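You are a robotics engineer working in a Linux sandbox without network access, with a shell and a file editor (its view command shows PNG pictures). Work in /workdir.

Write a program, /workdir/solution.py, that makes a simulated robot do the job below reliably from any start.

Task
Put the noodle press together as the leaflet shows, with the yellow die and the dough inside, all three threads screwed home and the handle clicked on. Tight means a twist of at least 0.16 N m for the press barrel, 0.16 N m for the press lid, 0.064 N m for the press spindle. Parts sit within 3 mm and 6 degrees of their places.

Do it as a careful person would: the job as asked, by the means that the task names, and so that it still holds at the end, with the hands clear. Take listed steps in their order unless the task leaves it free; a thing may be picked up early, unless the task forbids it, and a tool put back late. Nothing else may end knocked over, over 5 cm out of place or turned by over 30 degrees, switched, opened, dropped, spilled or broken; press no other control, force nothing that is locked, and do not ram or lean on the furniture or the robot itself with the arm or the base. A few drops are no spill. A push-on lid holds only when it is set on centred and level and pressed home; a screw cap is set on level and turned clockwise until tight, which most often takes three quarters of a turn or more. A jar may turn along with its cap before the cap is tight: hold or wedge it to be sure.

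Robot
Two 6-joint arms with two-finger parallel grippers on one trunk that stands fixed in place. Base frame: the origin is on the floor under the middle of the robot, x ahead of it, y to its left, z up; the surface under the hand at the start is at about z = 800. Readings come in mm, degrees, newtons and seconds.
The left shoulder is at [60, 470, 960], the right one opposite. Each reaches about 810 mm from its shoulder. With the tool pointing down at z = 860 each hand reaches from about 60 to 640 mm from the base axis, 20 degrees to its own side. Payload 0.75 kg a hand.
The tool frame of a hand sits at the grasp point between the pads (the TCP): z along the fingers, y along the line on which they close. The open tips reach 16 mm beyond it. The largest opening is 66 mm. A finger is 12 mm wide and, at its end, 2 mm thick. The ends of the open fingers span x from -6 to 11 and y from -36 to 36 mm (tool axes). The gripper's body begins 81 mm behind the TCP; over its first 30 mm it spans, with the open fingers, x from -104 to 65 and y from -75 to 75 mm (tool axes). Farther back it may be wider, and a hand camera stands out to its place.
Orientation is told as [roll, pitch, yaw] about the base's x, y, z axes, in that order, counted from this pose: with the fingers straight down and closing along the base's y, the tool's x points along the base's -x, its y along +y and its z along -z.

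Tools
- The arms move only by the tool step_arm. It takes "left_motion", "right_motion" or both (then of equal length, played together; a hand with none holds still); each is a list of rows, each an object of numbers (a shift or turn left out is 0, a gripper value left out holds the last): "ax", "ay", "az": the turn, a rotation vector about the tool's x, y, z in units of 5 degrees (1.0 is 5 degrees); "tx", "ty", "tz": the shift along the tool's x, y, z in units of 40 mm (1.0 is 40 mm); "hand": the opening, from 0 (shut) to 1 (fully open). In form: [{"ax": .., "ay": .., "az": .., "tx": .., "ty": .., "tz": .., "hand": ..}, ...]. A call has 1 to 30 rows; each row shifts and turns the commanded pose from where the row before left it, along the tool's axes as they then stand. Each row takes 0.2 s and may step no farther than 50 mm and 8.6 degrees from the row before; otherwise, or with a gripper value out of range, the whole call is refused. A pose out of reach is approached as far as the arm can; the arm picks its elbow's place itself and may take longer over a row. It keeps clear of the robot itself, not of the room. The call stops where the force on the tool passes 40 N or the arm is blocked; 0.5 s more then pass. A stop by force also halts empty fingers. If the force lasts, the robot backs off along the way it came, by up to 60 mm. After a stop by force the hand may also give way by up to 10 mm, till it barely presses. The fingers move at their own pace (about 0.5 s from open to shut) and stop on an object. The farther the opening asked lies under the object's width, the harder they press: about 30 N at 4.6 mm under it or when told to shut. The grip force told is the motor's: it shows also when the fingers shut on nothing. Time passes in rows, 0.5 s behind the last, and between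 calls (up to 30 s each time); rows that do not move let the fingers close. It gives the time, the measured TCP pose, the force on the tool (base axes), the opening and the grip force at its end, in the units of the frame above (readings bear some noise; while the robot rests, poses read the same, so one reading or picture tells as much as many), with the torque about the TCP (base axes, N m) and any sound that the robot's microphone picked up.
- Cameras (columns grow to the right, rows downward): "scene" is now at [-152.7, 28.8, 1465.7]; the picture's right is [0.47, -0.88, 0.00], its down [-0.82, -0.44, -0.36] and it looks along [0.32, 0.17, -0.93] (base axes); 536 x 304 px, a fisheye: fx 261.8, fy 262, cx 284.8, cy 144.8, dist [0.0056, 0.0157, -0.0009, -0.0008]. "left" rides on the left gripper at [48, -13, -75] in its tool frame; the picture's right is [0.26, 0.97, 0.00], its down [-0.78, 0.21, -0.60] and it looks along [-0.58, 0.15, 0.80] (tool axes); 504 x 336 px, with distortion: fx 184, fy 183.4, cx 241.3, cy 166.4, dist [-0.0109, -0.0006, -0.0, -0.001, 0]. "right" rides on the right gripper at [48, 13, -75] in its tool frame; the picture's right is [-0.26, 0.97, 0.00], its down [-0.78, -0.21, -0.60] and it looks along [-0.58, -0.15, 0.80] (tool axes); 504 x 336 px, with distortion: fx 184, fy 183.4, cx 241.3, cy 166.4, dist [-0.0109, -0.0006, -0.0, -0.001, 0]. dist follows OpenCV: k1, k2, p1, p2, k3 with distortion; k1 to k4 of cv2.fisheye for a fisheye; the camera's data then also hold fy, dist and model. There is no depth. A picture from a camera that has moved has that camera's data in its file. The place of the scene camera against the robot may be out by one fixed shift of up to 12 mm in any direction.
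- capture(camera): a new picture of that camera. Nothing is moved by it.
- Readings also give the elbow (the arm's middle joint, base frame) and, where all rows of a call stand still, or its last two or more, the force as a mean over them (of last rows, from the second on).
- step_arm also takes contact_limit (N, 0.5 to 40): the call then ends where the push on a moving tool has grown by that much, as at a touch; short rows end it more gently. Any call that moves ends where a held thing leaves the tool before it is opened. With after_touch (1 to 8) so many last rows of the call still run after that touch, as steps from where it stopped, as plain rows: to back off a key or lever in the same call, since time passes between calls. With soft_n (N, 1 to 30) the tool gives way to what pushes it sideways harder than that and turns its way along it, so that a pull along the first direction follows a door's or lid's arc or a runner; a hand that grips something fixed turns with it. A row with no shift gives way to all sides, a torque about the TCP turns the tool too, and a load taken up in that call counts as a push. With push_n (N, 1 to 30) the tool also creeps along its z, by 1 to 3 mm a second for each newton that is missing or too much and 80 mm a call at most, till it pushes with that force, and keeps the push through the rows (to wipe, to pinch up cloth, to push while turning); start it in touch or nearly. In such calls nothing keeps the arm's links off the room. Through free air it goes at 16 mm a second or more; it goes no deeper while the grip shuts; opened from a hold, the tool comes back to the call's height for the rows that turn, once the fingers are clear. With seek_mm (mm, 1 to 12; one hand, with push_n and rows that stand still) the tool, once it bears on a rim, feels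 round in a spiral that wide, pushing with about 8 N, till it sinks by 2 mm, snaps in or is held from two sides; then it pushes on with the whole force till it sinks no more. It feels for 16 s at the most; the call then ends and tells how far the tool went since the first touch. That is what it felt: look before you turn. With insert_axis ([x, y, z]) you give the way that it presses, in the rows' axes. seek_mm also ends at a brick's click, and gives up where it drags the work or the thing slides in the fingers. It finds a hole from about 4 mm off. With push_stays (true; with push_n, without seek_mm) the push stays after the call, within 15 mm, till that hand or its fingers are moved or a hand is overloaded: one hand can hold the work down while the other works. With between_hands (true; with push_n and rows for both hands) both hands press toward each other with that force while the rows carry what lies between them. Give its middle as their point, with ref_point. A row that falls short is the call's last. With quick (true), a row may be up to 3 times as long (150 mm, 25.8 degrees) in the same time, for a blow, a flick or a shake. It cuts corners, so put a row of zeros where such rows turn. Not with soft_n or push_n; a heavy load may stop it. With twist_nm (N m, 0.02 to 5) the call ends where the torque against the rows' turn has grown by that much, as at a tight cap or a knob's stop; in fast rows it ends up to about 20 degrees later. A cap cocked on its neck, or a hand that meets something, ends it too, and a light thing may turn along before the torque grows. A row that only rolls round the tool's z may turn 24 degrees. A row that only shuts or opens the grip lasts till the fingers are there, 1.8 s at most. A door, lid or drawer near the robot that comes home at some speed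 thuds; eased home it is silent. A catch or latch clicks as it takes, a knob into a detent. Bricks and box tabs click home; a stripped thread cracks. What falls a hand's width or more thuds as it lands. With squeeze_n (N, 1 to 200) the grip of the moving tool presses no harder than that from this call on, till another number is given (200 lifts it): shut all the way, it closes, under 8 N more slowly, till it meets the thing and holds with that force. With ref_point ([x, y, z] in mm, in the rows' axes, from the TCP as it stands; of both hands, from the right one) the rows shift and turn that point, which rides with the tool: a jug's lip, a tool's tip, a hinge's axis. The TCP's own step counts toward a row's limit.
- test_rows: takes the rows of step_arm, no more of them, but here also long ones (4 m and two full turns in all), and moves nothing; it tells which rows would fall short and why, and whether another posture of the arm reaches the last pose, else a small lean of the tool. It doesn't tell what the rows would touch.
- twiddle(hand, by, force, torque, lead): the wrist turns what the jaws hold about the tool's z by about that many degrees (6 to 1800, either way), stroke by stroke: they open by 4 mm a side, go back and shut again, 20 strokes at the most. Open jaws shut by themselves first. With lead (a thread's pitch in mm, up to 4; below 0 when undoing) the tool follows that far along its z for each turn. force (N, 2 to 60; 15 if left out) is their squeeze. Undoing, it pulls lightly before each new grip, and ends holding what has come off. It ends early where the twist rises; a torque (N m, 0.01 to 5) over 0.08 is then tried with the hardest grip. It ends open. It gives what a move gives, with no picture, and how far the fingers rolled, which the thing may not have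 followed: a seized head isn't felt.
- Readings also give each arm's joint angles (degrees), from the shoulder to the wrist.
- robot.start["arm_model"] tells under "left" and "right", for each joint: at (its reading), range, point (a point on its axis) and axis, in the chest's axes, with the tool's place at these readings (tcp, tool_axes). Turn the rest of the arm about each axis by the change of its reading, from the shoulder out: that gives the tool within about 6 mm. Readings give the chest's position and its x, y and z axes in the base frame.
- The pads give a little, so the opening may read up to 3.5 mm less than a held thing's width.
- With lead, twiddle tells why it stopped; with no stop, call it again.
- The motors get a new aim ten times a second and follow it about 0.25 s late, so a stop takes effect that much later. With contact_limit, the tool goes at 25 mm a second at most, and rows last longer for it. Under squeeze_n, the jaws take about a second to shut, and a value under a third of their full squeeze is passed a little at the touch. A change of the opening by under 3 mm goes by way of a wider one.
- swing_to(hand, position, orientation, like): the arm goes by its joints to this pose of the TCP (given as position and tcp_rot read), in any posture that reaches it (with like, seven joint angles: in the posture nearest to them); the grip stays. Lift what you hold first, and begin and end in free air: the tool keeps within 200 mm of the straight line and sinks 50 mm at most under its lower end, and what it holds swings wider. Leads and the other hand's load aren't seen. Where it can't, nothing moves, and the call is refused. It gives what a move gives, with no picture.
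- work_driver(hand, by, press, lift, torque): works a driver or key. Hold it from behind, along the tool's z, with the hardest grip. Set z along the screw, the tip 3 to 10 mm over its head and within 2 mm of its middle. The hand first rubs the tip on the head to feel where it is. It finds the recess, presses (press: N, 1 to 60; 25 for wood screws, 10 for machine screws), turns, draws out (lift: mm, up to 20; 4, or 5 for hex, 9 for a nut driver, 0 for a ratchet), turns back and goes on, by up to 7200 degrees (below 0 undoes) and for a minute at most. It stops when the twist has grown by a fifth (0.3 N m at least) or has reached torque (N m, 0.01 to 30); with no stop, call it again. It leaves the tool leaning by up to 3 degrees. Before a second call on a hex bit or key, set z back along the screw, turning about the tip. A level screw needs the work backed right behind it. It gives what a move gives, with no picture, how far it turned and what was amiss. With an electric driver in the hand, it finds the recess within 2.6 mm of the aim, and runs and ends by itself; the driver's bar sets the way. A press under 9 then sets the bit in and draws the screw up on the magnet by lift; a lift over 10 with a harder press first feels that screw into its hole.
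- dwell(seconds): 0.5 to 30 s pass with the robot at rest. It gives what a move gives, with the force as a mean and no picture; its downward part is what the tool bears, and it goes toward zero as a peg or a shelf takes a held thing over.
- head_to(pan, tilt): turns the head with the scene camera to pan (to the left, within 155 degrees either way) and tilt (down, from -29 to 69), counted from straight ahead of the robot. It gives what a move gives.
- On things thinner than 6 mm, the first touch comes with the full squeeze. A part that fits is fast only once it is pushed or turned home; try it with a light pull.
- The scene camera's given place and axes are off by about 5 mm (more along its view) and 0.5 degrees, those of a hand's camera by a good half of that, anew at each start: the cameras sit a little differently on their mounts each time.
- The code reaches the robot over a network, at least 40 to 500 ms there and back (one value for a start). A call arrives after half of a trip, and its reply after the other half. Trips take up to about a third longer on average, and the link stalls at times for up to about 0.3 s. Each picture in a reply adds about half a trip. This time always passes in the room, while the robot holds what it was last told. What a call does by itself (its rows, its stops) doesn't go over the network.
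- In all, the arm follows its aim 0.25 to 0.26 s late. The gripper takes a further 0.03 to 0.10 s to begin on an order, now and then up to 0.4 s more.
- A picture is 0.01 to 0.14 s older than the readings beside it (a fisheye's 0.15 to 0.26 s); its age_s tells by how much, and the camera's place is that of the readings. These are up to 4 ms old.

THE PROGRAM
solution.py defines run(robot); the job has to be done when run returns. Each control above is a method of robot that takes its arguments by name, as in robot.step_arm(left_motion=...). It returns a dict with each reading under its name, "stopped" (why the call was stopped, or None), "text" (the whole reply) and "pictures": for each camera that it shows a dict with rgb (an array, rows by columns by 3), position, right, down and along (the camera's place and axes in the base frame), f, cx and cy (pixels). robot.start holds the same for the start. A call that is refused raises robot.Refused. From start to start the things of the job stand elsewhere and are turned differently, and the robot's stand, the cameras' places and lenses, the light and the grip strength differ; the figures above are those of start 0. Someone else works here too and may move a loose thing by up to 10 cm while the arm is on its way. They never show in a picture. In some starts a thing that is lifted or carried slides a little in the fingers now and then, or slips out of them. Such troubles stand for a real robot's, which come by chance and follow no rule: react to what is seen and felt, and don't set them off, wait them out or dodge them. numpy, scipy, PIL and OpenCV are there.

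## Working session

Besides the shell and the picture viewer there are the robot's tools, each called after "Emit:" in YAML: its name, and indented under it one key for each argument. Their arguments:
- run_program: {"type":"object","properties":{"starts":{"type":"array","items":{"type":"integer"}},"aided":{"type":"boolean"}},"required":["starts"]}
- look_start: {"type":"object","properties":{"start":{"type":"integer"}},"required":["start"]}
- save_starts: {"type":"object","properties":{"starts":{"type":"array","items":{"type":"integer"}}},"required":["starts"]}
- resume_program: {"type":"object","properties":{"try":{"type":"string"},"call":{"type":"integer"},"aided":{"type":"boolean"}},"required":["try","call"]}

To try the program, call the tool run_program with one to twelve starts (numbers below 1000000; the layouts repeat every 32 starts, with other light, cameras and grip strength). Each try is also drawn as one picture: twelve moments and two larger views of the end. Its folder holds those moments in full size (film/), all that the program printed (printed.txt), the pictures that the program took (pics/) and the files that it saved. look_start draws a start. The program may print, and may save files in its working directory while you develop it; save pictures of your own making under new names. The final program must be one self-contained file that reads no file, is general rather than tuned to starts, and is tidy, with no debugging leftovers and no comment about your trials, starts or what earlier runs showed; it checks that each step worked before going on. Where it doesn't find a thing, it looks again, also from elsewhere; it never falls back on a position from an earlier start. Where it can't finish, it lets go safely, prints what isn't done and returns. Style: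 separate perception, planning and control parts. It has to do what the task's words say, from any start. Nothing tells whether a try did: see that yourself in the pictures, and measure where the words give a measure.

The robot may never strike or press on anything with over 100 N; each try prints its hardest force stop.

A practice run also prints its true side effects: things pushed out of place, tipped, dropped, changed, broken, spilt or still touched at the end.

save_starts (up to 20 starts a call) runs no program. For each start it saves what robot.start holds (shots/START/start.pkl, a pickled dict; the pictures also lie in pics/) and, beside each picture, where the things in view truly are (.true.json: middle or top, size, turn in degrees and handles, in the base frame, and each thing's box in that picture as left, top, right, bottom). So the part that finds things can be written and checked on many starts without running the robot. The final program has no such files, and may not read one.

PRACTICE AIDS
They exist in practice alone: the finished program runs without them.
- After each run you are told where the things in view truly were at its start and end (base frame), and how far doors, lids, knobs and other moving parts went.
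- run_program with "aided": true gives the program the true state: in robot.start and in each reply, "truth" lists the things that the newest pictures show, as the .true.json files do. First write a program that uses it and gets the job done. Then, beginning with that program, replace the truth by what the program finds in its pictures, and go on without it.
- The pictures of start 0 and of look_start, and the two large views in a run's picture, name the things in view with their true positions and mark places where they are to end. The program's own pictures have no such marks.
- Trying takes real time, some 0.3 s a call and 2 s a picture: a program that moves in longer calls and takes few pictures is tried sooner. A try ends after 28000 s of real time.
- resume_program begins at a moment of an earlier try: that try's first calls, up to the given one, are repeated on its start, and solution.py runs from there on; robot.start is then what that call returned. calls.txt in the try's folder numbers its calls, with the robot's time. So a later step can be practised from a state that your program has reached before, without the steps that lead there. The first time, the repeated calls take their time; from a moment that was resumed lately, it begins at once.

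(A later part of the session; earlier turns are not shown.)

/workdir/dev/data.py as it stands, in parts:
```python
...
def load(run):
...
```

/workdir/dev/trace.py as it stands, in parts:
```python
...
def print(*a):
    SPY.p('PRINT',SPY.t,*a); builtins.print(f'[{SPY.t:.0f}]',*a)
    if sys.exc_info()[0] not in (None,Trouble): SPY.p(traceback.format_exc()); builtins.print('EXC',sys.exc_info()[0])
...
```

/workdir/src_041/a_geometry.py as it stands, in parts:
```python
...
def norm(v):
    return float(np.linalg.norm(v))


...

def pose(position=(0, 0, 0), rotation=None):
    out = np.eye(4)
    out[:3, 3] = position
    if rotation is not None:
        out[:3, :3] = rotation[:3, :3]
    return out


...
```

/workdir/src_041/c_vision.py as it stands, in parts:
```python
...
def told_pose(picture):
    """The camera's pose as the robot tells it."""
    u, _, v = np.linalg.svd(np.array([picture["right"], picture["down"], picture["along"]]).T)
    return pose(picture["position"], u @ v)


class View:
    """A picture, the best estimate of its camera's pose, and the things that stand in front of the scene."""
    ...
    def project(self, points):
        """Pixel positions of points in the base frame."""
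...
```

View /workdir/dev/m.png

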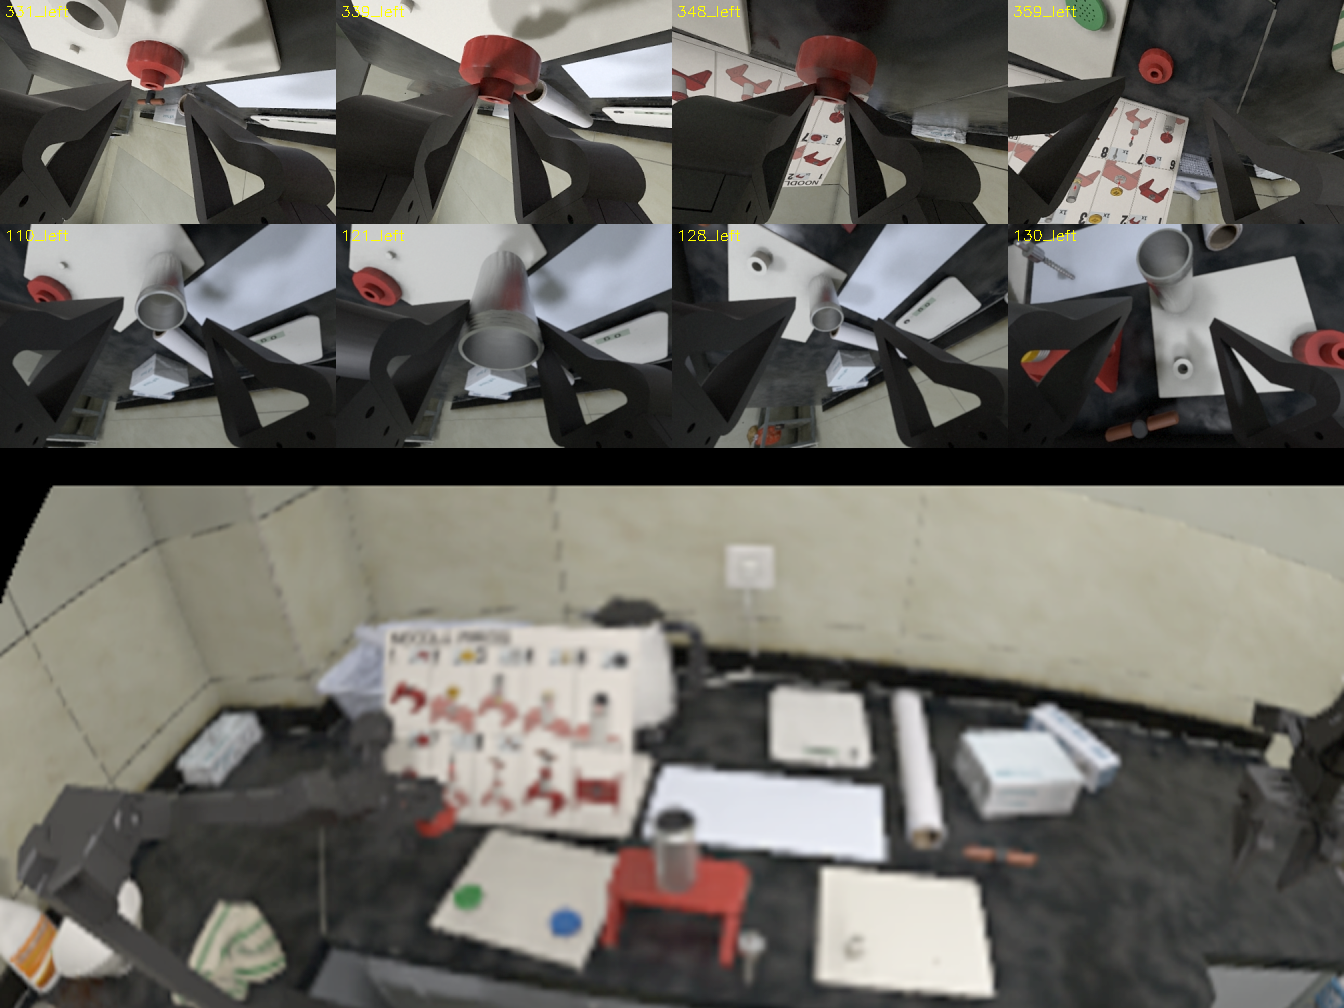

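Emit:
run_program:
  starts: [1032,1033,1034,1035,1036,1037,1038,1039,1040,1043,1044,1046]

```text
start 1032: the program ran to its end; ended at 929 s after 505 calls; force stops 0; side effects: none; picture: runs/042_start1032/film.png
truly, at the start (base frame, mm): noodle press stand middle [339.0, 65.0, 841.0], turned 5.0 degrees; yellow noodle die middle [351.0, 256.0, 818.0], turned -48.0 degrees; dough log middle [354.0, 327.0, 835.0], turned -76.0 degrees; press piston middle [327.0, 431.0, 822.0], turned -95.0 degrees; press barrel middle [365.0, -76.0, 860.0], turned 136.0 degrees; press lid middle [487.0, -131.0, 816.0], turned -10.0 degrees; press spindle middle [417.0, -218.0, 856.0], turned -127.0 degrees; press handle middle [260.0, -246.0, 826.0], turned -104.0 degrees; blue noodle die middle [262.0, 251.0, 818.0], turned -91.0 degrees; white draining board middle [325.0, -175.0, 820.0], turned -90.0 degrees; white draining board middle [309.0, 325.0, 805.0], turned -91.0 degrees; green noodle die middle [266.0, 401.0, 818.0], turned -91.0 degrees; noodle press leaflet middle [531.0, 426.0, 933.0], turned -88.0 degrees; large folded baking paper sheet middle [532.0, 25.0, 800.0], its own corners [[453.0, -155.0, 800.0], [453.0, -155.0, 800.0], [452.0, 205.0, 800.0], [452.0, 205.0, 800.0]], 52% lying open; kettle switch middle [653.0, 232.0, 838.0], turned to 0.0 degrees (shut 0.0, open 14.0)
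truly, at the end (base frame, mm): noodle press stand middle [340.0, 64.0, 841.0], turned 6.0 degrees; press barrel middle [340.0, 64.0, 920.0], turned 80.0 degrees; press lid middle [340.0, 64.0, 974.0], turned 64.0 degrees; press spindle middle [340.0, 64.0, 1013.0], turned -123.0 degrees; press handle middle [340.0, 64.0, 1061.0], turned 51.0 degrees; green noodle die middle [266.0, 401.0, 818.0], turned -91.0 degrees; noodle press leaflet middle [531.0, 426.0, 933.0], turned -88.0 degrees; white draining board middle [309.0, 325.0, 805.0], turned -91.0 degrees; blue noodle die middle [262.0, 251.0, 818.0], turned -91.0 degrees; white draining board middle [325.0, -175.0, 820.0], turned -90.0 degrees
truly, parts that move: kettle switch turns from 0 (shut) to 14 (open) degrees: 0 at the start, 0 to 0 on the way, 0 at the end; kitchen scale tare button slides from 0 (shut) to 2 (open) mm: -0 at the start, -0 to -0 on the way, -0 at the end; kettle lid turns from 0 (shut) to 82 (open) degrees: -0 at the start, -0 to -0 on the way, -0 at the end
The press is put together.

start 1033: the program ran to its end; ended at 986 s after 517 calls; force stops 0; side effects: none; picture: runs/042_start1033/film.png
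truly, at the start (base frame, mm): noodle press stand middle [335.0, 120.0, 841.0], turned -90.0 degrees; yellow noodle die middle [216.0, 126.0, 808.0], turned 136.0 degrees; dough log middle [210.0, 257.0, 825.0], turned -31.0 degrees; press piston middle [374.0, 436.0, 822.0], turned -164.0 degrees; press barrel middle [380.0, -312.0, 825.0], turned -172.0 degrees; press lid middle [405.0, -160.0, 825.0], turned 171.0 degrees; press spindle middle [448.0, 47.0, 846.0], turned -133.0 degrees; press handle middle [252.0, -273.0, 812.0], turned -21.0 degrees; white draining board middle [329.0, -137.0, 820.0], turned -88.0 degrees; blue noodle die middle [284.0, 280.0, 818.0], turned -86.0 degrees; white draining board middle [324.0, 358.0, 805.0], turned -86.0 degrees; large folded baking paper sheet middle [532.0, 75.0, 800.0], its own corners [[453.0, -105.0, 800.0], [453.0, -105.0, 800.0], [452.0, 255.0, 800.0], [452.0, 255.0, 800.0]], 52% lying open; green noodle die middle [274.0, 429.0, 818.0], turned -86.0 degrees
truly, at the end (base frame, mm): noodle press stand middle [335.0, 120.0, 841.0], turned -90.0 degrees; press barrel middle [335.0, 120.0, 920.0], turned 67.0 degrees; press lid middle [335.0, 120.0, 974.0], turned 158.0 degrees; press spindle middle [335.0, 120.0, 1013.0], turned 146.0 degrees; press handle middle [335.0, 120.0, 1061.0], turned 150.0 degrees; green noodle die middle [274.0, 429.0, 818.0], turned -86.0 degrees; white draining board middle [324.0, 358.0, 805.0], turned -86.0 degrees; noodle press leaflet middle [540.0, 485.0, 933.0], turned -90.0 degrees; blue noodle die middle [284.0, 280.0, 818.0], turned -86.0 degrees
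truly, parts that move: kitchen scale tare button slides from 0 (shut) to 2 (open) mm: -0 at the start, -0 to -0 on the way, -0 at the end; kettle switch turns from 0 (shut) to 14 (open) degrees: 0 at the start, 0 to 0 on the way, 0 at the end; kettle lid turns from 0 (shut) to 82 (open) degrees: -0 at the start, -0 to -0 on the way, -0 at the end; right wide cupboard door turns from 0 (shut) to 108 (open) degrees: 0 at the start, 0 to 0 on the way, 0 at the end; carton flap turns from 0 (shut) to 170 (open) degrees: 0 at the start, 0 to 0 on the way, 0 at the end
lid: the arm was stopped on its way
lid: it cannot be set on the way it is held
The press is put together.

start 1034: the program ran to its end; ended at 1020 s after 539 calls; force stops 0; side effects: none; picture: runs/042_start1034/film.png
truly, at the start (base frame, mm): noodle press stand middle [354.0, 114.0, 841.0], turned 6.0 degrees; yellow noodle die middle [376.0, 432.0, 818.0], turned -60.0 degrees; dough log middle [348.0, 547.0, 820.0], turned -7.0 degrees; press piston middle [218.0, 104.0, 812.0], turned 167.0 degrees; press barrel middle [371.0, -284.0, 850.0], turned 115.0 degrees; press lid middle [439.0, -31.0, 821.0], turned -101.0 degrees; press spindle middle [366.0, -89.0, 856.0], turned -155.0 degrees; press handle middle [251.0, -210.0, 826.0], turned 137.0 degrees; white draining board middle [318.0, -121.0, 820.0], turned -91.0 degrees; blue noodle die middle [267.0, 304.0, 818.0], turned -91.0 degrees; white draining board middle [313.0, 379.0, 805.0], turned -91.0 degrees; large folded baking paper sheet middle [532.0, 75.0, 800.0], its own corners [[453.0, -105.0, 800.0], [453.0, -105.0, 800.0], [452.0, 255.0, 800.0], [452.0, 255.0, 800.0]], 52% lying open; green noodle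 die middle [269.0, 454.0, 818.0], turned -91.0 degrees; noodle press leaflet middle [540.0, 485.0, 933.0], turned -90.0 degrees
truly, at the end (base frame, mm): noodle press stand middle [354.0, 114.0, 841.0], turned 6.0 degrees; press barrel middle [354.0, 114.0, 920.0], turned 75.0 degrees; press lid middle [354.0, 114.0, 974.0], turned -125.0 degrees; press spindle middle [354.0, 114.0, 1013.0], turned 168.0 degrees; press handle middle [354.0, 114.0, 1061.0], turned 6.0 degrees; green noodle die middle [269.0, 454.0, 818.0], turned -91.0 degrees; white draining board middle [313.0, 379.0, 805.0], turned -91.0 degrees; blue noodle die middle [267.0, 304.0, 818.0], turned -91.0 degrees; noodle press leaflet middle [540.0, 485.0, 933.0], turned -90.0 degrees
truly, parts that move: kitchen scale tare button slides from 0 (shut) to 2 (open) mm: -0 at the start, -0 to -0 on the way, -0 at the end; kettle switch turns from 0 (shut) to 14 (open) degrees: 0 at the start, 0 to 0 on the way, 0 at the end; kettle lid turns from 0 (shut) to 82 (open) degrees: -0 at the start, -0 to -0 on the way, -0 at the end; carton flap turns from 0 (shut) to 170 (open) degrees: 0 at the start, 0 to 0 on the way, 0 at the end
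die: the fingers did not close on it as they should
The press is put together.

start 1035: the program ran to its end; ended at 911 s after 478 calls; force stops 0; side effects: none; picture: runs/042_start1035/film.png
truly, at the start (base frame, mm): noodle press stand middle [301.0, 62.0, 841.0], turned 98.0 degrees; yellow noodle die middle [350.0, 219.0, 818.0], turned 177.0 degrees; dough log middle [454.0, 180.0, 825.0], turned 15.0 degrees; press piston middle [208.0, 269.0, 820.0], turned -91.0 degrees; press barrel middle [423.0, -119.0, 860.0], turned -113.0 degrees; press lid middle [402.0, -311.0, 822.0], turned -24.0 degrees; press spindle middle [363.0, -204.0, 856.0], turned 144.0 degrees; press handle middle [267.0, -296.0, 826.0], turned -165.0 degrees; blue noodle die middle [265.0, 254.0, 818.0], turned -90.0 degrees; white draining board middle [343.0, -183.0, 820.0], turned -90.0 degrees; white draining board middle [310.0, 330.0, 805.0], turned -90.0 degrees; large folded baking paper sheet middle [532.0, 25.0, 800.0], its own corners [[453.0, -155.0, 800.0], [453.0, -155.0, 800.0], [452.0, 205.0, 800.0], [452.0, 205.0, 800.0]], 52% lying open; green noodle die middle [265.0, 404.0, 818.0], turned -90.0 degrees; kettle switch middle [653.0, 232.0, 838.0], turned to 0.0 degrees (shut 0.0, open 14.0); noodle press leaflet middle [540.0, 435.0, 933.0], turned -90.0 degrees
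truly, at the end (base frame, mm): noodle press stand middle [301.0, 62.0, 841.0], turned 98.0 degrees; press barrel middle [301.0, 62.0, 920.0], turned -116.0 degrees; press lid middle [301.0, 62.0, 974.0], turned -179.0 degrees; press spindle middle [301.0, 62.0, 1013.0], turned 70.0 degrees; press handle middle [301.0, 62.0, 1061.0], turned 98.0 degrees; green noodle die middle [265.0, 404.0, 818.0], turned -90.0 degrees; white draining board middle [310.0, 330.0, 805.0], turned -90.0 degrees; noodle press leaflet middle [540.0, 435.0, 933.0], turned -90.0 degrees; blue noodle die middle [265.0, 254.0, 818.0], turned -90.0 degrees; white draining board middle [343.0, -183.0, 820.0], turned -90.0 degrees
truly, parts that move: kettle switch turns from 0 (shut) to 14 (open) degrees: 0 at the start, 0 to 0 on the way, 0 at the end; kitchen scale tare button slides from 0 (shut) to 2 (open) mm: -0 at the start, -0 to -0 on the way, -0 at the end; kettle lid turns from 0 (shut) to 82 (open) degrees: -0 at the start, -0 to -0 on the way, -0 at the end; left wide cupboard door turns from 0 (shut) to 108 (open) degrees: 0 at the start, 0 to 0 on the way, 0 at the end; carton flap turns from 0 (shut) to 170 (open) degrees: 0 at the start, 0 to 0 on the way, 0 at the end
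The press is put together.

start 1036: the program ran to its end; ended at 1317 s after 623 calls; force stops 0; side effects: none; picture: runs/042_start1036/film.png
truly, at the start (base frame, mm): noodle press stand middle [463.0, 94.0, 841.0], turned 92.0 degrees; yellow noodle die middle [340.0, 63.0, 808.0], turned 94.0 degrees; dough log middle [494.0, 294.0, 835.0], turned -70.0 degrees; press piston middle [451.0, 452.0, 819.0], turned -83.0 degrees; press barrel middle [499.0, -358.0, 850.0], turned 160.0 degrees; press lid middle [389.0, -153.0, 825.0], turned 1.0 degrees; press spindle middle [487.0, -154.0, 856.0], turned -170.0 degrees; press handle middle [500.0, -40.0, 816.0], turned 173.0 degrees; blue noodle die middle [373.0, 243.0, 818.0], turned -85.0 degrees; white draining board middle [425.0, -175.0, 820.0], turned -90.0 degrees; white draining board middle [411.0, 322.0, 805.0], turned -85.0 degrees; green noodle die middle [360.0, 393.0, 818.0], turned -85.0 degrees; large folded baking paper sheet middle [632.0, 25.0, 800.0], its own corners [[553.0, -155.0, 800.0], [553.0, -155.0, 800.0], [552.0, 205.0, 800.0], [552.0, 205.0, 800.0]], 52% lying open
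truly, at the end (base frame, mm): noodle press stand middle [369.0, 99.0, 841.0], turned 93.0 degrees; press barrel middle [369.0, 99.0, 920.0], turned -137.0 degrees; press lid middle [369.0, 99.0, 974.0], turned -83.0 degrees; press spindle middle [369.0, 99.0, 1013.0], turned 160.0 degrees; press handle middle [369.0, 99.0, 1061.0], turned 93.0 degrees; green noodle die middle [360.0, 393.0, 818.0], turned -85.0 degrees; white draining board middle [411.0, 322.0, 805.0], turned -85.0 degrees; blue noodle die middle [372.0, 244.0, 818.0], turned -85.0 degrees; noodle press leaflet middle [632.0, 486.0, 933.0], turned -90.0 degrees
truly, parts that move: kettle switch turns from 0 (shut) to 14 (open) degrees: 0 at the start, 0 to 0 on the way, 0 at the end; kettle lid turns from 0 (shut) to 82 (open) degrees: -0 at the start, -0 to -0 on the way, -0 at the end; right wide cupboard door turns from 0 (shut) to 108 (open) degrees: 0 at the start, 0 to 0 on the way, 0 at the end; kitchen scale tare button slides from 0 (shut) to 2 (open) mm: -0 at the start, -0 to -0 on the way, -0 at the end; top drawer slides from 0 (shut) to 595 (open) mm: 0 at the start, 0 to 0 on the way, 0 at the end; carton flap turns from 0 (shut) to 170 (open) degrees: 0 at the start, 0 to 0 on the way, 0 at the end; second drawer slides from 0 (shut) to 595 (open) mm: 0 at the start, 0 to 0 on the way, 0 at the end; left wide cupboard door turns from 0 (shut) to 108 (open) degrees: 0 at the start, 0 to 0 on the way, 0 at the end
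dough: it is no longer where it was
The press is put together.

start 1037: the program ran to its end; ended at 935 s after 525 calls; force stops 0; side effects: none; picture: runs/042_start1037/film.png
truly, at the start (base frame, mm): noodle press stand middle [343.0, 189.0, 841.0], turned 6.0 degrees; yellow noodle die middle [213.0, 371.0, 813.0], turned 96.0 degrees; dough log middle [345.0, 385.0, 835.0], turned 81.0 degrees; press piston middle [330.0, 569.0, 817.0], turned -12.0 degrees; press barrel middle [243.0, -44.0, 860.0], turned 65.0 degrees; press lid middle [501.0, 100.0, 816.0], turned 18.0 degrees; press spindle middle [239.0, 74.0, 846.0], turned -150.0 degrees; press handle middle [273.0, -184.0, 826.0], turned 52.0 degrees; blue noodle die middle [277.0, 360.0, 818.0], turned -87.0 degrees; white draining board middle [319.0, 437.0, 805.0], turned -87.0 degrees; green noodle die middle [270.0, 510.0, 818.0], turned -87.0 degrees; carton flap middle [702.0, -490.0, 824.0], turned to 0.0 degrees (shut 0.0, open 170.0); full tissue pack middle [661.0, -296.0, 836.0]; noodle press leaflet middle [540.0, 535.0, 933.0], turned -90.0 degrees; food bag carton middle [780.0, -439.0, 826.0], turned -147.0 degrees
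truly, at the end (base frame, mm): noodle press stand middle [342.0, 189.0, 841.0], turned 6.0 degrees; press barrel middle [342.0, 189.0, 920.0], turned 92.0 degrees; press lid middle [342.0, 189.0, 974.0], turned -61.0 degrees; press spindle middle [342.0, 189.0, 1013.0], turned -128.0 degrees; press handle middle [342.0, 189.0, 1061.0], turned -174.0 degrees; green noodle die middle [270.0, 510.0, 818.0], turned -87.0 degrees; blue noodle die middle [277.0, 360.0, 818.0], turned -87.0 degrees; white draining board middle [319.0, 437.0, 805.0], turned -87.0 degrees; noodle press leaflet middle [540.0, 535.0, 933.0], turned -90.0 degrees
truly, parts that move: carton flap turns from 0 (shut) to 170 (open) degrees: 0 at the start, 0 to 0 on the way, 0 at the end; kitchen scale tare button slides from 0 (shut) to 2 (open) mm: -0 at the start, -0 to -0 on the way, -0 at the end; kettle switch turns from 0 (shut) to 14 (open) degrees: 0 at the start, 0 to 0 on the way, 0 at the end; kettle lid turns from 0 (shut) to 82 (open) degrees: -0 at the start, -0 to -0 on the way, -0 at the end; left wide cupboard door turns from 0 (shut) to 108 (open) degrees: 0 at the start, 0 to 0 on the way, 0 at the end
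spindle: it slipped out of the fingers
The press is put together.

start 1038: the program ran to its end; ended at 1252 s after 621 calls; force stops 0; side effects: none; picture: runs/042_start1038/film.png
truly, at the start (base frame, mm): noodle press stand middle [486.0, 59.0, 841.0], turned -96.0 degrees; yellow noodle die middle [364.0, 283.0, 810.0], turned 178.0 degrees; dough log middle [518.0, 487.0, 825.0], turned -19.0 degrees; press piston middle [624.0, 157.0, 812.0], turned -129.0 degrees; press barrel middle [515.0, -351.0, 850.0], turned 129.0 degrees; press lid middle [396.0, -133.0, 824.0], turned 111.0 degrees; press spindle middle [496.0, -129.0, 856.0], turned 47.0 degrees; press handle middle [389.0, -336.0, 816.0], turned 71.0 degrees; white draining board middle [497.0, -170.0, 820.0], turned -91.0 degrees; blue noodle die middle [430.0, 240.0, 818.0], turned -90.0 degrees; white draining board middle [475.0, 315.0, 805.0], turned -90.0 degrees; green noodle die middle [430.0, 390.0, 818.0], turned -90.0 degrees
truly, at the end (base frame, mm): noodle press stand middle [407.0, 113.0, 841.0], turned -93.0 degrees; press barrel middle [407.0, 113.0, 920.0], turned 108.0 degrees; press lid middle [407.0, 113.0, 974.0], turned -147.0 degrees; press spindle middle [407.0, 113.0, 1013.0], turned 104.0 degrees; press handle middle [407.0, 113.0, 1061.0], turned -93.0 degrees; green noodle die middle [430.0, 390.0, 818.0], turned -90.0 degrees; white draining board middle [475.0, 315.0, 805.0], turned -90.0 degrees; blue noodle die middle [430.0, 240.0, 818.0], turned -90.0 degrees; dish cloth middle [249.0, 775.0, 811.0], its own corners [[196.0, 809.0, 801.0], [181.0, 741.0, 803.0], [276.0, 664.0, 803.0], [355.0, 872.0, 801.0]], 51% lying open
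truly, parts that move: kettle switch turns from 0 (shut) to 14 (open) degrees: 0 at the start, 0 to 0 on the way, 0 at the end; kettle lid turns from 0 (shut) to 82 (open) degrees: -0 at the start, -0 to -0 on the way, -0 at the end; kitchen scale tare button slides from 0 (shut) to 2 (open) mm: -0 at the start, -0 to -0 on the way, -0 at the end; left wide cupboard door turns from 0 (shut) to 108 (open) degrees: 0 at the start, 0 to 0 on the way, 0 at the end; top drawer slides from 0 (shut) to 595 (open) mm: 0 at the start, 0 to 0 on the way, 0 at the end; carton flap turns from 0 (shut) to 170 (open) degrees: 0 at the start, 0 to 0 on the way, 0 at the end; second drawer slides from 0 (shut) to 595 (open) mm: 0 at the start, 0 to 0 on the way, 0 at the end; right wide cupboard door turns from 0 (shut) to 108 (open) degrees: 0 at the start, 0 to 0 on the way, 0 at the end
The press is put together.

start 1039: the program ran to its end; ended at 1118 s after 547 calls; force stops 0; side effects: none; picture: runs/042_start1039/film.png
truly, at the start (base frame, mm): noodle press stand middle [368.0, 117.0, 841.0], turned -86.0 degrees; yellow noodle die middle [360.0, 373.0, 818.0], turned 0.0 degrees; dough log middle [441.0, 399.0, 835.0], turned 81.0 degrees; press piston middle [522.0, 110.0, 812.0], turned 52.0 degrees; press barrel middle [374.0, -215.0, 860.0], turned -84.0 degrees; press lid middle [499.0, -75.0, 816.0], turned 76.0 degrees; press spindle middle [494.0, -164.0, 846.0], turned -143.0 degrees; press handle middle [293.0, -165.0, 826.0], turned -79.0 degrees; white draining board middle [360.0, -121.0, 820.0], turned -91.0 degrees; blue noodle die middle [330.0, 289.0, 818.0], turned -86.0 degrees; white draining board middle [369.0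, 367.0, 805.0], turned -86.0 degrees; green noodle die middle [319.0, 439.0, 818.0], turned -86.0 degrees; large folded baking paper sheet middle [582.0, 75.0, 800.0], its own corners [[503.0, -105.0, 800.0], [503.0, -105.0, 800.0], [502.0, 255.0, 800.0], [502.0, 255.0, 800.0]], 52% lying open
truly, at the end (base frame, mm): noodle press stand middle [355.0, 121.0, 841.0], turned -94.0 degrees; press barrel middle [355.0, 121.0, 920.0], turned -106.0 degrees; press lid middle [355.0, 121.0, 974.0], turned -24.0 degrees; press spindle middle [355.0, 121.0, 1013.0], turned -137.0 degrees; press handle middle [355.0, 121.0, 1061.0], turned -92.0 degrees; green noodle die middle [319.0, 439.0, 818.0], turned -86.0 degrees; white draining board middle [369.0, 367.0, 805.0], turned -86.0 degrees; blue noodle die middle [330.0, 289.0, 818.0], turned -86.0 degrees; noodle press leaflet middle [590.0, 485.0, 933.0], turned -90.0 degrees
truly, parts that move: kitchen scale tare button slides from 0 (shut) to 2 (open) mm: -0 at the start, -0 to -0 on the way, -0 at the end; kettle switch turns from 0 (shut) to 14 (open) degrees: 0 at the start, 0 to 0 on the way, 0 at the end; kettle lid turns from 0 (shut) to 82 (open) degrees: -0 at the start, -0 to -0 on the way, -0 at the end; left wide cupboard door turns from 0 (shut) to 108 (open) degrees: 0 at the start, 0 to 0 on the way, 0 at the end; top drawer slides from 0 (shut) to 595 (open) mm: 0 at the start, 0 to 0 on the way, 0 at the end; second drawer slides from 0 (shut) to 595 (open) mm: 0 at the start, 0 to 0 on the way, 0 at the end
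The press is put together.

start 1040: the program ran to its end; ended at 966 s after 514 calls; force stops 0; side effects: none; picture: runs/042_start1040/film.png
truly, at the start (base frame, mm): noodle press stand middle [361.0, 156.0, 841.0], turned -82.0 degrees; yellow noodle die middle [218.0, 306.0, 813.0], turned -88.0 degrees; dough log middle [384.0, 273.0, 829.0], turned 171.0 degrees; press piston middle [338.0, 412.0, 822.0], turned -79.0 degrees; press barrel middle [360.0, -160.0, 860.0], turned 131.0 degrees; press lid middle [270.0, -135.0, 825.0], turned -28.0 degrees; press spindle middle [232.0, 123.0, 846.0], turned -146.0 degrees; press handle middle [466.0, -212.0, 816.0], turned 80.0 degrees; white draining board middle [321.0, -84.0, 820.0], turned -90.0 degrees; blue noodle die middle [280.0, 340.0, 818.0], turned -90.0 degrees; white draining board middle [325.0, 415.0, 805.0], turned -90.0 degrees; green noodle die middle [280.0, 490.0, 818.0], turned -90.0 degrees; noodle press leaflet middle [540.0, 535.0, 933.0], turned -90.0 degrees; large folded baking paper sheet middle [532.0, 125.0, 800.0], its own corners [[453.0, -55.0, 800.0], [453.0, -55.0, 800.0], [452.0, 305.0, 800.0], [452.0, 305.0, 800.0]], 52% lying open; kettle switch middle [653.0, 333.0, 838.0], turned to 0.0 degrees (shut 0.0, open 14.0); kettle lid middle [751.0, 385.0, 1015.0], turned to -0.0 degrees (shut 0.0, open 82.0)
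truly, at the end (base frame, mm): noodle press stand middle [361.0, 156.0, 841.0], turned -82.0 degrees; press barrel middle [361.0, 156.0, 920.0], turned -149.0 degrees; press lid middle [361.0, 156.0, 974.0], turned 119.0 degrees; press spindle middle [361.0, 156.0, 1013.0], turned -120.0 degrees; press handle middle [361.0, 156.0, 1061.0], turned 98.0 degrees; green noodle die middle [280.0, 490.0, 818.0], turned -90.0 degrees; white draining board middle [325.0, 415.0, 805.0], turned -90.0 degrees; blue noodle die middle [280.0, 340.0, 818.0], turned -90.0 degrees; noodle press leaflet middle [540.0, 535.0, 933.0], turned -90.0 degrees
truly, parts that move: kettle switch turns from 0 (shut) to 14 (open) degrees: 0 at the start, 0 to 0 on the way, 0 at the end; kettle lid turns from 0 (shut) to 82 (open) degrees: -0 at the start, -0 to -0 on the way, -0 at the end; kitchen scale tare button slides from 0 (shut) to 2 (open) mm: -0 at the start, -0 to -0 on the way, -0 at the end; carton flap turns from 0 (shut) to 170 (open) degrees: 0 at the start, 0 to 0 on the way, 0 at the end
The press is put together.

start 1043: the program ran to its end; ended at 1150 s after 617 calls; force stops 0; side effects: none; picture: runs/042_start1043/film.png
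truly, at the start (base frame, mm): noodle press stand middle [433.0, 69.0, 841.0], turned 22.0 degrees; yellow noodle die middle [429.0, 230.0, 818.0], turned 14.0 degrees; dough log middle [497.0, 329.0, 835.0], turned -178.0 degrees; press piston middle [481.0, 439.0, 818.0], turned 166.0 degrees; press barrel middle [519.0, -138.0, 860.0], turned -48.0 degrees; press lid middle [440.0, -344.0, 815.0], turned -99.0 degrees; press spindle middle [360.0, -67.0, 856.0], turned -79.0 degrees; press handle middle [418.0, -176.0, 826.0], turned -126.0 degrees; blue noodle die middle [366.0, 248.0, 818.0], turned -96.0 degrees; white draining board middle [425.0, -175.0, 820.0], turned -90.0 degrees; white draining board middle [418.0, 318.0, 805.0], turned -96.0 degrees; green noodle die middle [381.0, 398.0, 818.0], turned -96.0 degrees
truly, at the end (base frame, mm): noodle press stand middle [403.0, 93.0, 841.0], turned 18.0 degrees; press barrel middle [403.0, 93.0, 920.0], turned -138.0 degrees; press lid middle [403.0, 93.0, 974.0], turned -169.0 degrees; press spindle middle [403.0, 93.0, 1013.0], turned -1.0 degrees; press handle middle [403.0, 93.0, 1061.0], turned -157.0 degrees; green noodle die middle [381.0, 398.0, 818.0], turned -96.0 degrees; white draining board middle [418.0, 318.0, 805.0], turned -96.0 degrees; blue noodle die middle [366.0, 248.0, 818.0], turned -96.0 degrees; noodle press leaflet middle [640.0, 435.0, 933.0], turned -90.0 degrees; dish cloth middle [199.0, 775.0, 811.0], its own corners [[146.0, 809.0, 801.0], [131.0, 741.0, 803.0], [226.0, 664.0, 803.0], [305.0, 872.0, 801.0]], 51% lying open
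truly, parts that move: kettle switch turns from 0 (shut) to 14 (open) degrees: 0 at the start, 0 to 0 on the way, 0 at the end; kettle lid turns from 0 (shut) to 82 (open) degrees: -0 at the start, -0 to -0 on the way, -0 at the end; kitchen scale tare button slides from 0 (shut) to 2 (open) mm: -0 at the start, -0 to -0 on the way, -0 at the end; left wide cupboard door turns from 0 (shut) to 108 (open) degrees: 0 at the start, 0 to 0 on the way, 0 at the end; top drawer slides from 0 (shut) to 595 (open) mm: 0 at the start, 0 to 0 on the way, 0 at the end; second drawer slides from 0 (shut) to 595 (open) mm: 0 at the start, 0 to 0 on the way, 0 at the end; right wide cupboard door turns from 0 (shut) to 108 (open) degrees: 0 at the start, 0 to 0 on the way, 0 at the end
die: the fingers did not close on it as they should
lid: it slipped out of the fingers
spindle: it slipped out of the fingers
The press is put together.

start 1044: the program ran to its end; ended at 1077 s after 558 calls; force stops 0; side effects: none; picture: runs/042_start1044/film.png
truly, at the start (base frame, mm): noodle press stand middle [428.0, 71.0, 841.0], turned -91.0 degrees; yellow noodle die middle [608.0, 99.0, 808.0], turned 169.0 degrees; dough log middle [471.0, 216.0, 835.0], turned -173.0 degrees; press piston middle [386.0, 462.0, 812.0], turned 175.0 degrees; press barrel middle [441.0, -330.0, 850.0], turned 99.0 degrees; press lid middle [390.0, -66.0, 825.0], turned -77.0 degrees; press spindle middle [320.0, 47.0, 846.0], turned -3.0 degrees; press handle middle [351.0, -192.0, 826.0], turned -155.0 degrees; blue noodle die middle [374.0, 239.0, 818.0], turned -89.0 degrees; white draining board middle [418.0, 315.0, 805.0], turned -89.0 degrees; white draining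 board middle [425.0, -175.0, 820.0], turned -90.0 degrees; green noodle die middle [371.0, 389.0, 818.0], turned -89.0 degrees; large folded baking paper sheet middle [632.0, 25.0, 800.0], its own corners [[553.0, -155.0, 800.0], [553.0, -155.0, 800.0], [552.0, 205.0, 800.0], [552.0, 205.0, 800.0]], 52% lying open
truly, at the end (base frame, mm): noodle press stand middle [396.0, 99.0, 841.0], turned -87.0 degrees; press barrel middle [396.0, 99.0, 920.0], turned 79.0 degrees; press lid middle [396.0, 99.0, 974.0], turned -52.0 degrees; press spindle middle [396.0, 99.0, 1013.0], turned -42.0 degrees; press handle middle [396.0, 99.0, 1061.0], turned 93.0 degrees; green noodle die middle [371.0, 389.0, 818.0], turned -89.0 degrees; white draining board middle [418.0, 315.0, 805.0], turned -89.0 degrees; blue noodle die middle [374.0, 239.0, 818.0], turned -89.0 degrees; noodle press leaflet middle [640.0, 435.0, 933.0], turned -90.0 degrees; dish cloth middle [199.0, 775.0, 811.0], its own corners [[146.0, 809.0, 801.0], [131.0, 741.0, 803.0], [226.0, 664.0, 803.0], [305.0, 872.0, 801.0]], 51% lying open
truly, parts that move: kettle switch turns from 0 (shut) to 14 (open) degrees: 0 at the start, 0 to 0 on the way, 0 at the end; kettle lid turns from 0 (shut) to 82 (open) degrees: -0 at the start, -0 to -0 on the way, -0 at the end; kitchen scale tare button slides from 0 (shut) to 2 (open) mm: -0 at the start, -0 to -0 on the way, -0 at the end; top drawer slides from 0 (shut) to 595 (open) mm: 0 at the start, 0 to 0 on the way, 0 at the end; second drawer slides from 0 (shut) to 595 (open) mm: 0 at the start, 0 to 0 on the way, 0 at the end; carton flap turns from 0 (shut) to 170 (open) degrees: 0 at the start, 0 to 0 on the way, 0 at the end; left wide cupboard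 door turns from 0 (shut) to 108 (open) degrees: 0 at the start, 0 to 0 on the way, 0 at the end; right wide cupboard door turns from 0 (shut) to 108 (open) degrees: 0 at the start, 0 to 0 on the way, 0 at the end
spindle: the fingers met something on the way to it
The press is put together.

start 1046: the program ran to its end; ended at 1215 s after 637 calls; force stops 0; side effects: none; picture: runs/042_start1046/film.png
truly, at the start (base frame, mm): noodle press stand middle [340.0, 56.0, 841.0], turned -91.0 degrees; yellow noodle die middle [395.0, 197.0, 813.0], turned 10.0 degrees; dough log middle [391.0, 291.0, 835.0], turned -174.0 degrees; press piston middle [503.0, 59.0, 812.0], turned 137.0 degrees; press barrel middle [374.0, -114.0, 860.0], turned -156.0 degrees; press lid middle [389.0, -209.0, 825.0], turned 53.0 degrees; press spindle middle [539.0, 19.0, 811.0], turned 163.0 degrees; press handle middle [276.0, -261.0, 826.0], turned 51.0 degrees; blue noodle die middle [331.0, 249.0, 818.0], turned -90.0 degrees; white draining board middle [363.0, -190.0, 820.0], turned -89.0 degrees; white draining board middle [376.0, 324.0, 805.0], turned -90.0 degrees; green noodle die middle [331.0, 399.0, 818.0], turned -90.0 degrees; noodle press leaflet middle [590.0, 435.0, 933.0], turned -90.0 degrees; large folded baking paper sheet middle [583.0, 26.0, 800.0], its own corners [[505.0, -155.0, 800.0], [505.0, -155.0, 800.0], [500.0, 205.0, 800.0], [500.0, 205.0, 800.0]], 52% lying open
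truly, at the end (base frame, mm): noodle press stand middle [319.0, 93.0, 841.0], turned -92.0 degrees; press barrel middle [319.0, 93.0, 920.0], turned -74.0 degrees; press lid middle [319.0, 93.0, 974.0], turned -126.0 degrees; press spindle middle [319.0, 93.0, 1013.0], turned -151.0 degrees; press handle middle [319.0, 93.0, 1061.0], turned -93.0 degrees; green noodle die middle [331.0, 399.0, 818.0], turned -90.0 degrees; white draining board middle [376.0, 324.0, 805.0], turned -90.0 degrees; blue noodle die middle [331.0, 249.0, 818.0], turned -90.0 degrees; noodle press leaflet middle [590.0, 435.0, 933.0], turned -90.0 degrees; white draining board middle [363.0, -190.0, 820.0], turned -89.0 degrees
truly, parts that move: kettle switch turns from 0 (shut) to 14 (open) degrees: 0 at the start, 0 to 0 on the way, 0 at the end; kitchen scale tare button slides from 0 (shut) to 2 (open) mm: -0 at the start, -0 to -0 on the way, -0 at the end; kettle lid turns from 0 (shut) to 82 (open) degrees: -0 at the start, -0 to -0 on the way, -0 at the end; top drawer slides from 0 (shut) to 595 (open) mm: 0 at the start, 0 to 0 on the way, 0 at the end; right wide cupboard door turns from 0 (shut) to 108 (open) degrees: 0 at the start, 0 to 0 on the way, 0 at the end; second drawer slides from 0 (shut) to 595 (open) mm: 0 at the start, 0 to 0 on the way, 0 at the end
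spindle: the fingers met something on the way to it
The press is put together.
```

```bash
cd /workdir && python3 - <<'E'
import glob,cv2,numpy as np
ims=[]
for d in sorted(glob.glob('runs/04[12]_start*')):
    im=cv2.imread(sorted(glob.glob(d+'/film/*.png'))[-1])[60:270,130:500]
    im=(255*(im/255.)**.75).astype(np.uint8)
    cv2.putText(im,d[-4:],(4,16),0,.55,(0,255,255),1); ims.append(im)
cv2.imwrite('dev/m.png',np.vstack([np.hstack(ims[i:i+4]) for i in range(0,24,4)]))
E
grep -n "Thread(" -B1 -A3 src/*.py | cut -c1-200 | head -50; grep -n "^STEPS" -A 16 src/*.py | cut -c1-200; grep -n "^HANDLE" -A 6 src/b_models.py | cut -c1-200
```

```text
src/b_models.py-178-STEPS = (Step(DIE, 82, 76, 76, 3),
src/b_models.py:179:         Step(BARREL, 92, 79, 70, 4, Thread(3, 0.22, 0.35, BARREL.grips[0])),
src/b_models.py-180-         Step(DOUGH, 170, 92, 92, 60),
src/b_models.py-181-         Step(PISTON, 170, 142, 142, 20),
src/b_models.py:182:         Step(LID, 170, 167, 158, 3, Thread(3, 0.18, 0.35, grips(10, 59.2, [0])[0])),
src/b_models.py:183:         Step(SPINDLE, 189, 187, 167, 4.5, Thread(5, 0.1, 0.16, SPINDLE.grips[0])),
src/b_models.py-184-         Step(HANDLE, 259, 248, 245, 5))
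src/b_models.py-185-STEP_OF = {step.part: step for step in STEPS}
src/b_models.py-186-HANDHOLDS = {STAND: STAND.grips, BARREL: grips(28, 51.2, (0, 15, 30, 45, 60), frame=shift(z=70))}      # for sliding the press
src/b_models.py:178:STEPS = (Step(DIE, 82, 76, 76, 3),
src/b_models.py-179-         Step(BARREL, 92, 79, 70, 4, Thread(3, 0.22, 0.35, BARREL.grips[0])),
src/b_models.py-180-         Step(DOUGH, 170, 92, 92, 60),
src/b_models.py-181-         Step(PISTON, 170, 142, 142, 20),
src/b_models.py-182-         Step(LID, 170, 167, 158, 3, Thread(3, 0.18, 0.35, grips(10, 59.2, [0])[0])),
src/b_models.py-183-         Step(SPINDLE, 189, 187, 167, 4.5, Thread(5, 0.1, 0.16, SPINDLE.grips[0])),
src/b_models.py-184-         Step(HANDLE, 259, 248, 245, 5))
src/b_models.py-185-STEP_OF = {step.part: step for step in STEPS}
src/b_models.py-186-HANDHOLDS = {STAND: STAND.grips, BARREL: grips(28, 51.2, (0, 15, 30, 45, 60), frame=shift(z=70))}      # for sliding the press
src/b_models.py-187-
src/b_models.py-188-MAX_OPENING = 66.0
src/b_models.py-189-
src/b_models.py-190-# One finger in the tool's frame, with y counted from its inner face, and the rest of the gripper.
src/b_models.py-191-FINGER = [Hull([(8, 0.3, 17.5), (-2, 0.1, 17), (8, 2.3, 16), (-2, 2.3, 16), (17, 24, -30), (18, 4, -30),
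src/b_models.py-192-                (-26, 6.5, -50), (-22, 22, -50), (17, 30, -50), (18, 6, -50)]),
src/b_models.py-193-          Hull([(17, 4, -30), (17, 24, -30), (25, 5, -39), (25, 25, -39), (29, 6, -47), (29, 26, -47),
src/b_models.py-194-                (29, 6, -56), (29, 26, -56), (24, 8, -80), (24, 30, -80), (-25, 6.5, -50), (-22, 26, -50),
118:HANDLE = Part("handle", [Solid("black", 0, 31.6, 11.8, fillet=0.5),
119-                         Solid("brown", -56.5, 56.5, 7.8, frame=shift(z=24) @ SIDEWAYS, fillet=3.5)],
120-              0.38, (0, 90, 180), turns=180,
121-              grips=grips(20, 24, LEANS + BACKWARDS, rise=2) + [
122-                  grip for roll, flip in product((-35, 35, -90, 90, -145, 145, 180), (0, 180))
123-                  for grip in grips(2, 16, (0, 30), frame=shift(26, 0, 24) @ turn(X, roll) @ turn(Z, flip), cost=1.5)])
124-PARTS = (DIE, LID, HANDLE, BARREL, DOUGH, PISTON, SPINDLE)      # the plainest to see first
```

View /workdir/dev/m.png

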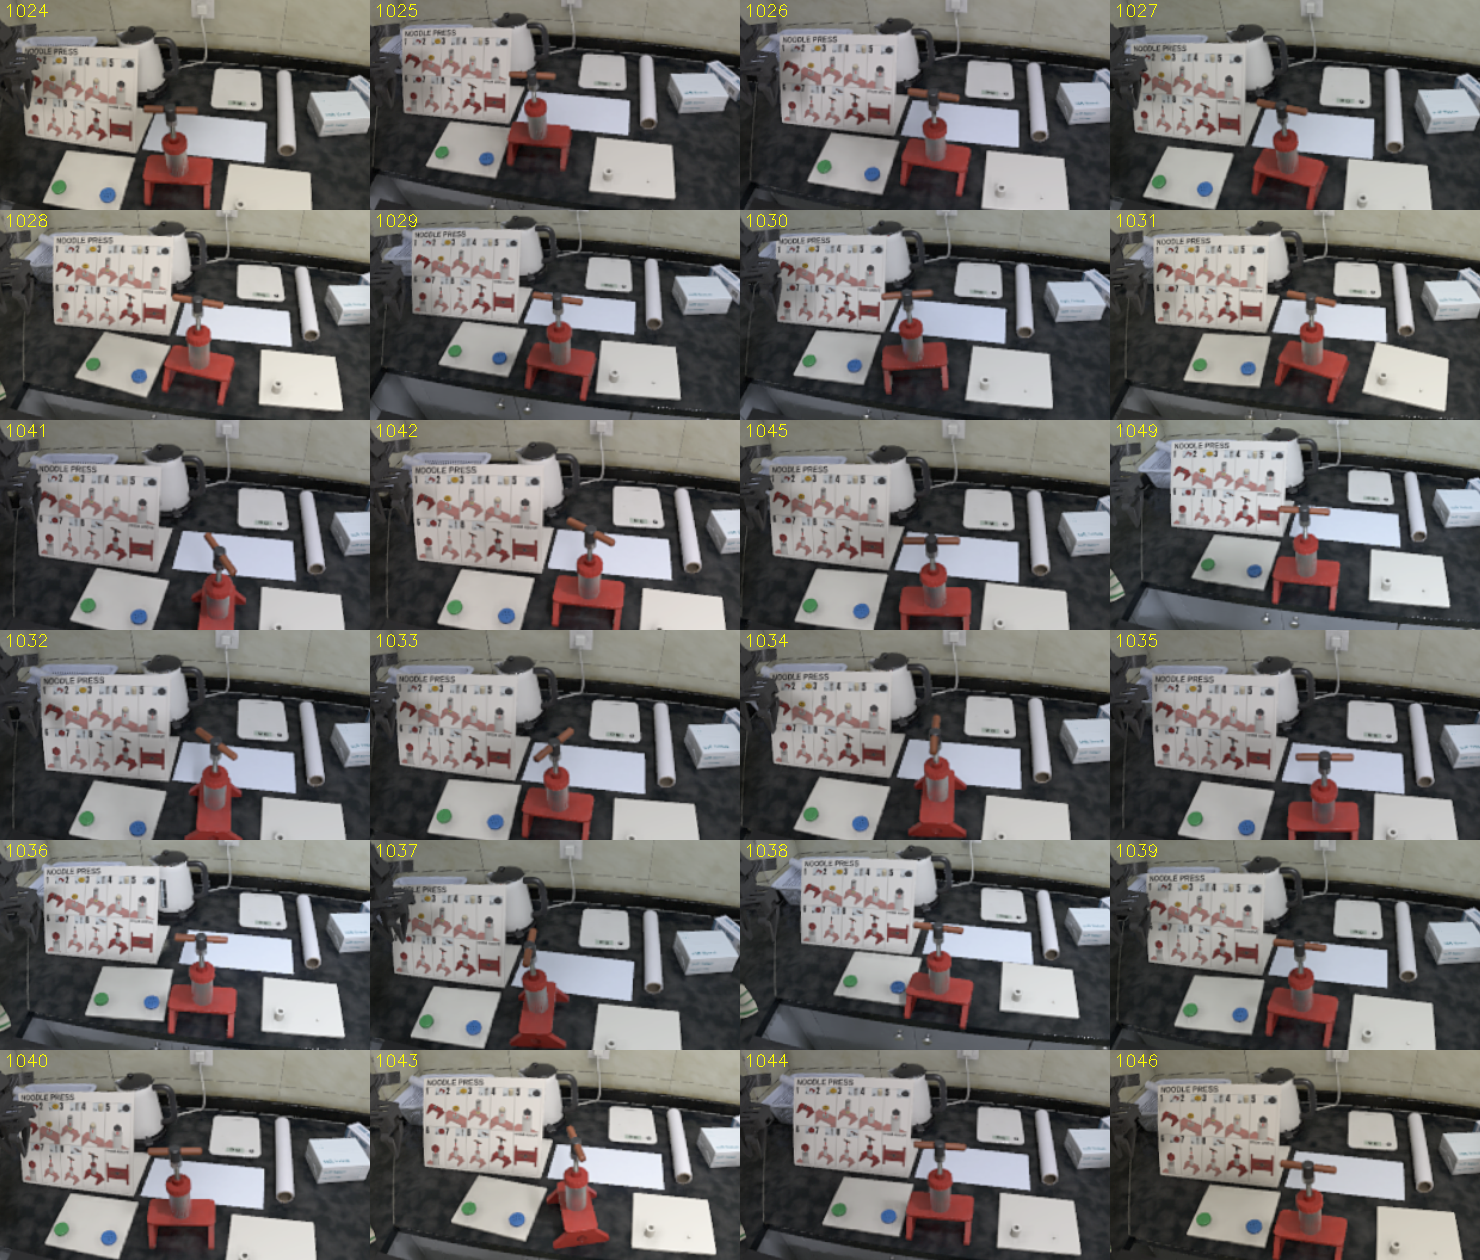

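```bash
cd /workdir/dev && cat > t42.py <<'E'
from sh import *
import json
END={1024:(346,167),1025:(455,198),1026:(387,122),1027:(344,161),1028:(397,104),1029:(413,142),1030:(407,186),1031:(400,102),1041:(278,52),1042:(335,70),1045:(313,109),1049:(408,112),
1032:(340,64),1033:(335,120),1034:(354,114),1035:(301,62),1036:(369,99),1037:(342,189),1038:(407,113),1039:(355,121),1040:(361,156),1043:(403,93),1044:(396,99),1046:(319,93)}
rows=[]
for s in (1032,1033,1034,1035,1036,1037,1038,1039,1040,1043,1044,1046):
    d=glob.glob(f'/workdir/runs/04[12]_start{s}')[0]; crops=[]
    for f in sorted(glob.glob(d+'/pics/*_[lr]*.json')):
        j=json.load(open(f)); c=np.r_[END[s],955.]; e=np.array(j['position']); w=c-e
        if not(50<norm(w)<230 and -w[2]/norm(w)>0.72 and w@j['along']/norm(w)>0.75): continue
        j['rgb']=cv2.imread(f[:-4]+'png'); v=View(j,told_pose(j)); uv=v.project(c); k=52/(58*v.focal[0]/norm(w))
        im=cv2.warpAffine((255*(v.rgb/255.)**.7).astype(np.uint8),np.array([[k,0,52-k*uv[0]],[0,k,52-k*uv[1]]]),(104,104),flags=cv2.INTER_AREA)
        crops.append(im)
    print(s,len(crops))
    crops=crops[:int(len(crops)*0.62)]
    pick=[crops[int(i)] for i in np.linspace(0,len(crops)-1,15)]
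    cv2.putText(pick[0],str(s),(2,12),0,.45,(0,255,255),1); rows.append(np.hstack(pick))
cv2.imwrite('m.png',np.vstack(rows))
E
python3 t42.py | tr '\n' ';'
```

```text
1032 57;1033 55;1034 56;1035 56;1036 62;1037 55;1038 65;1039 58;1040 59;1043 69;1044 62;1046 50;
```

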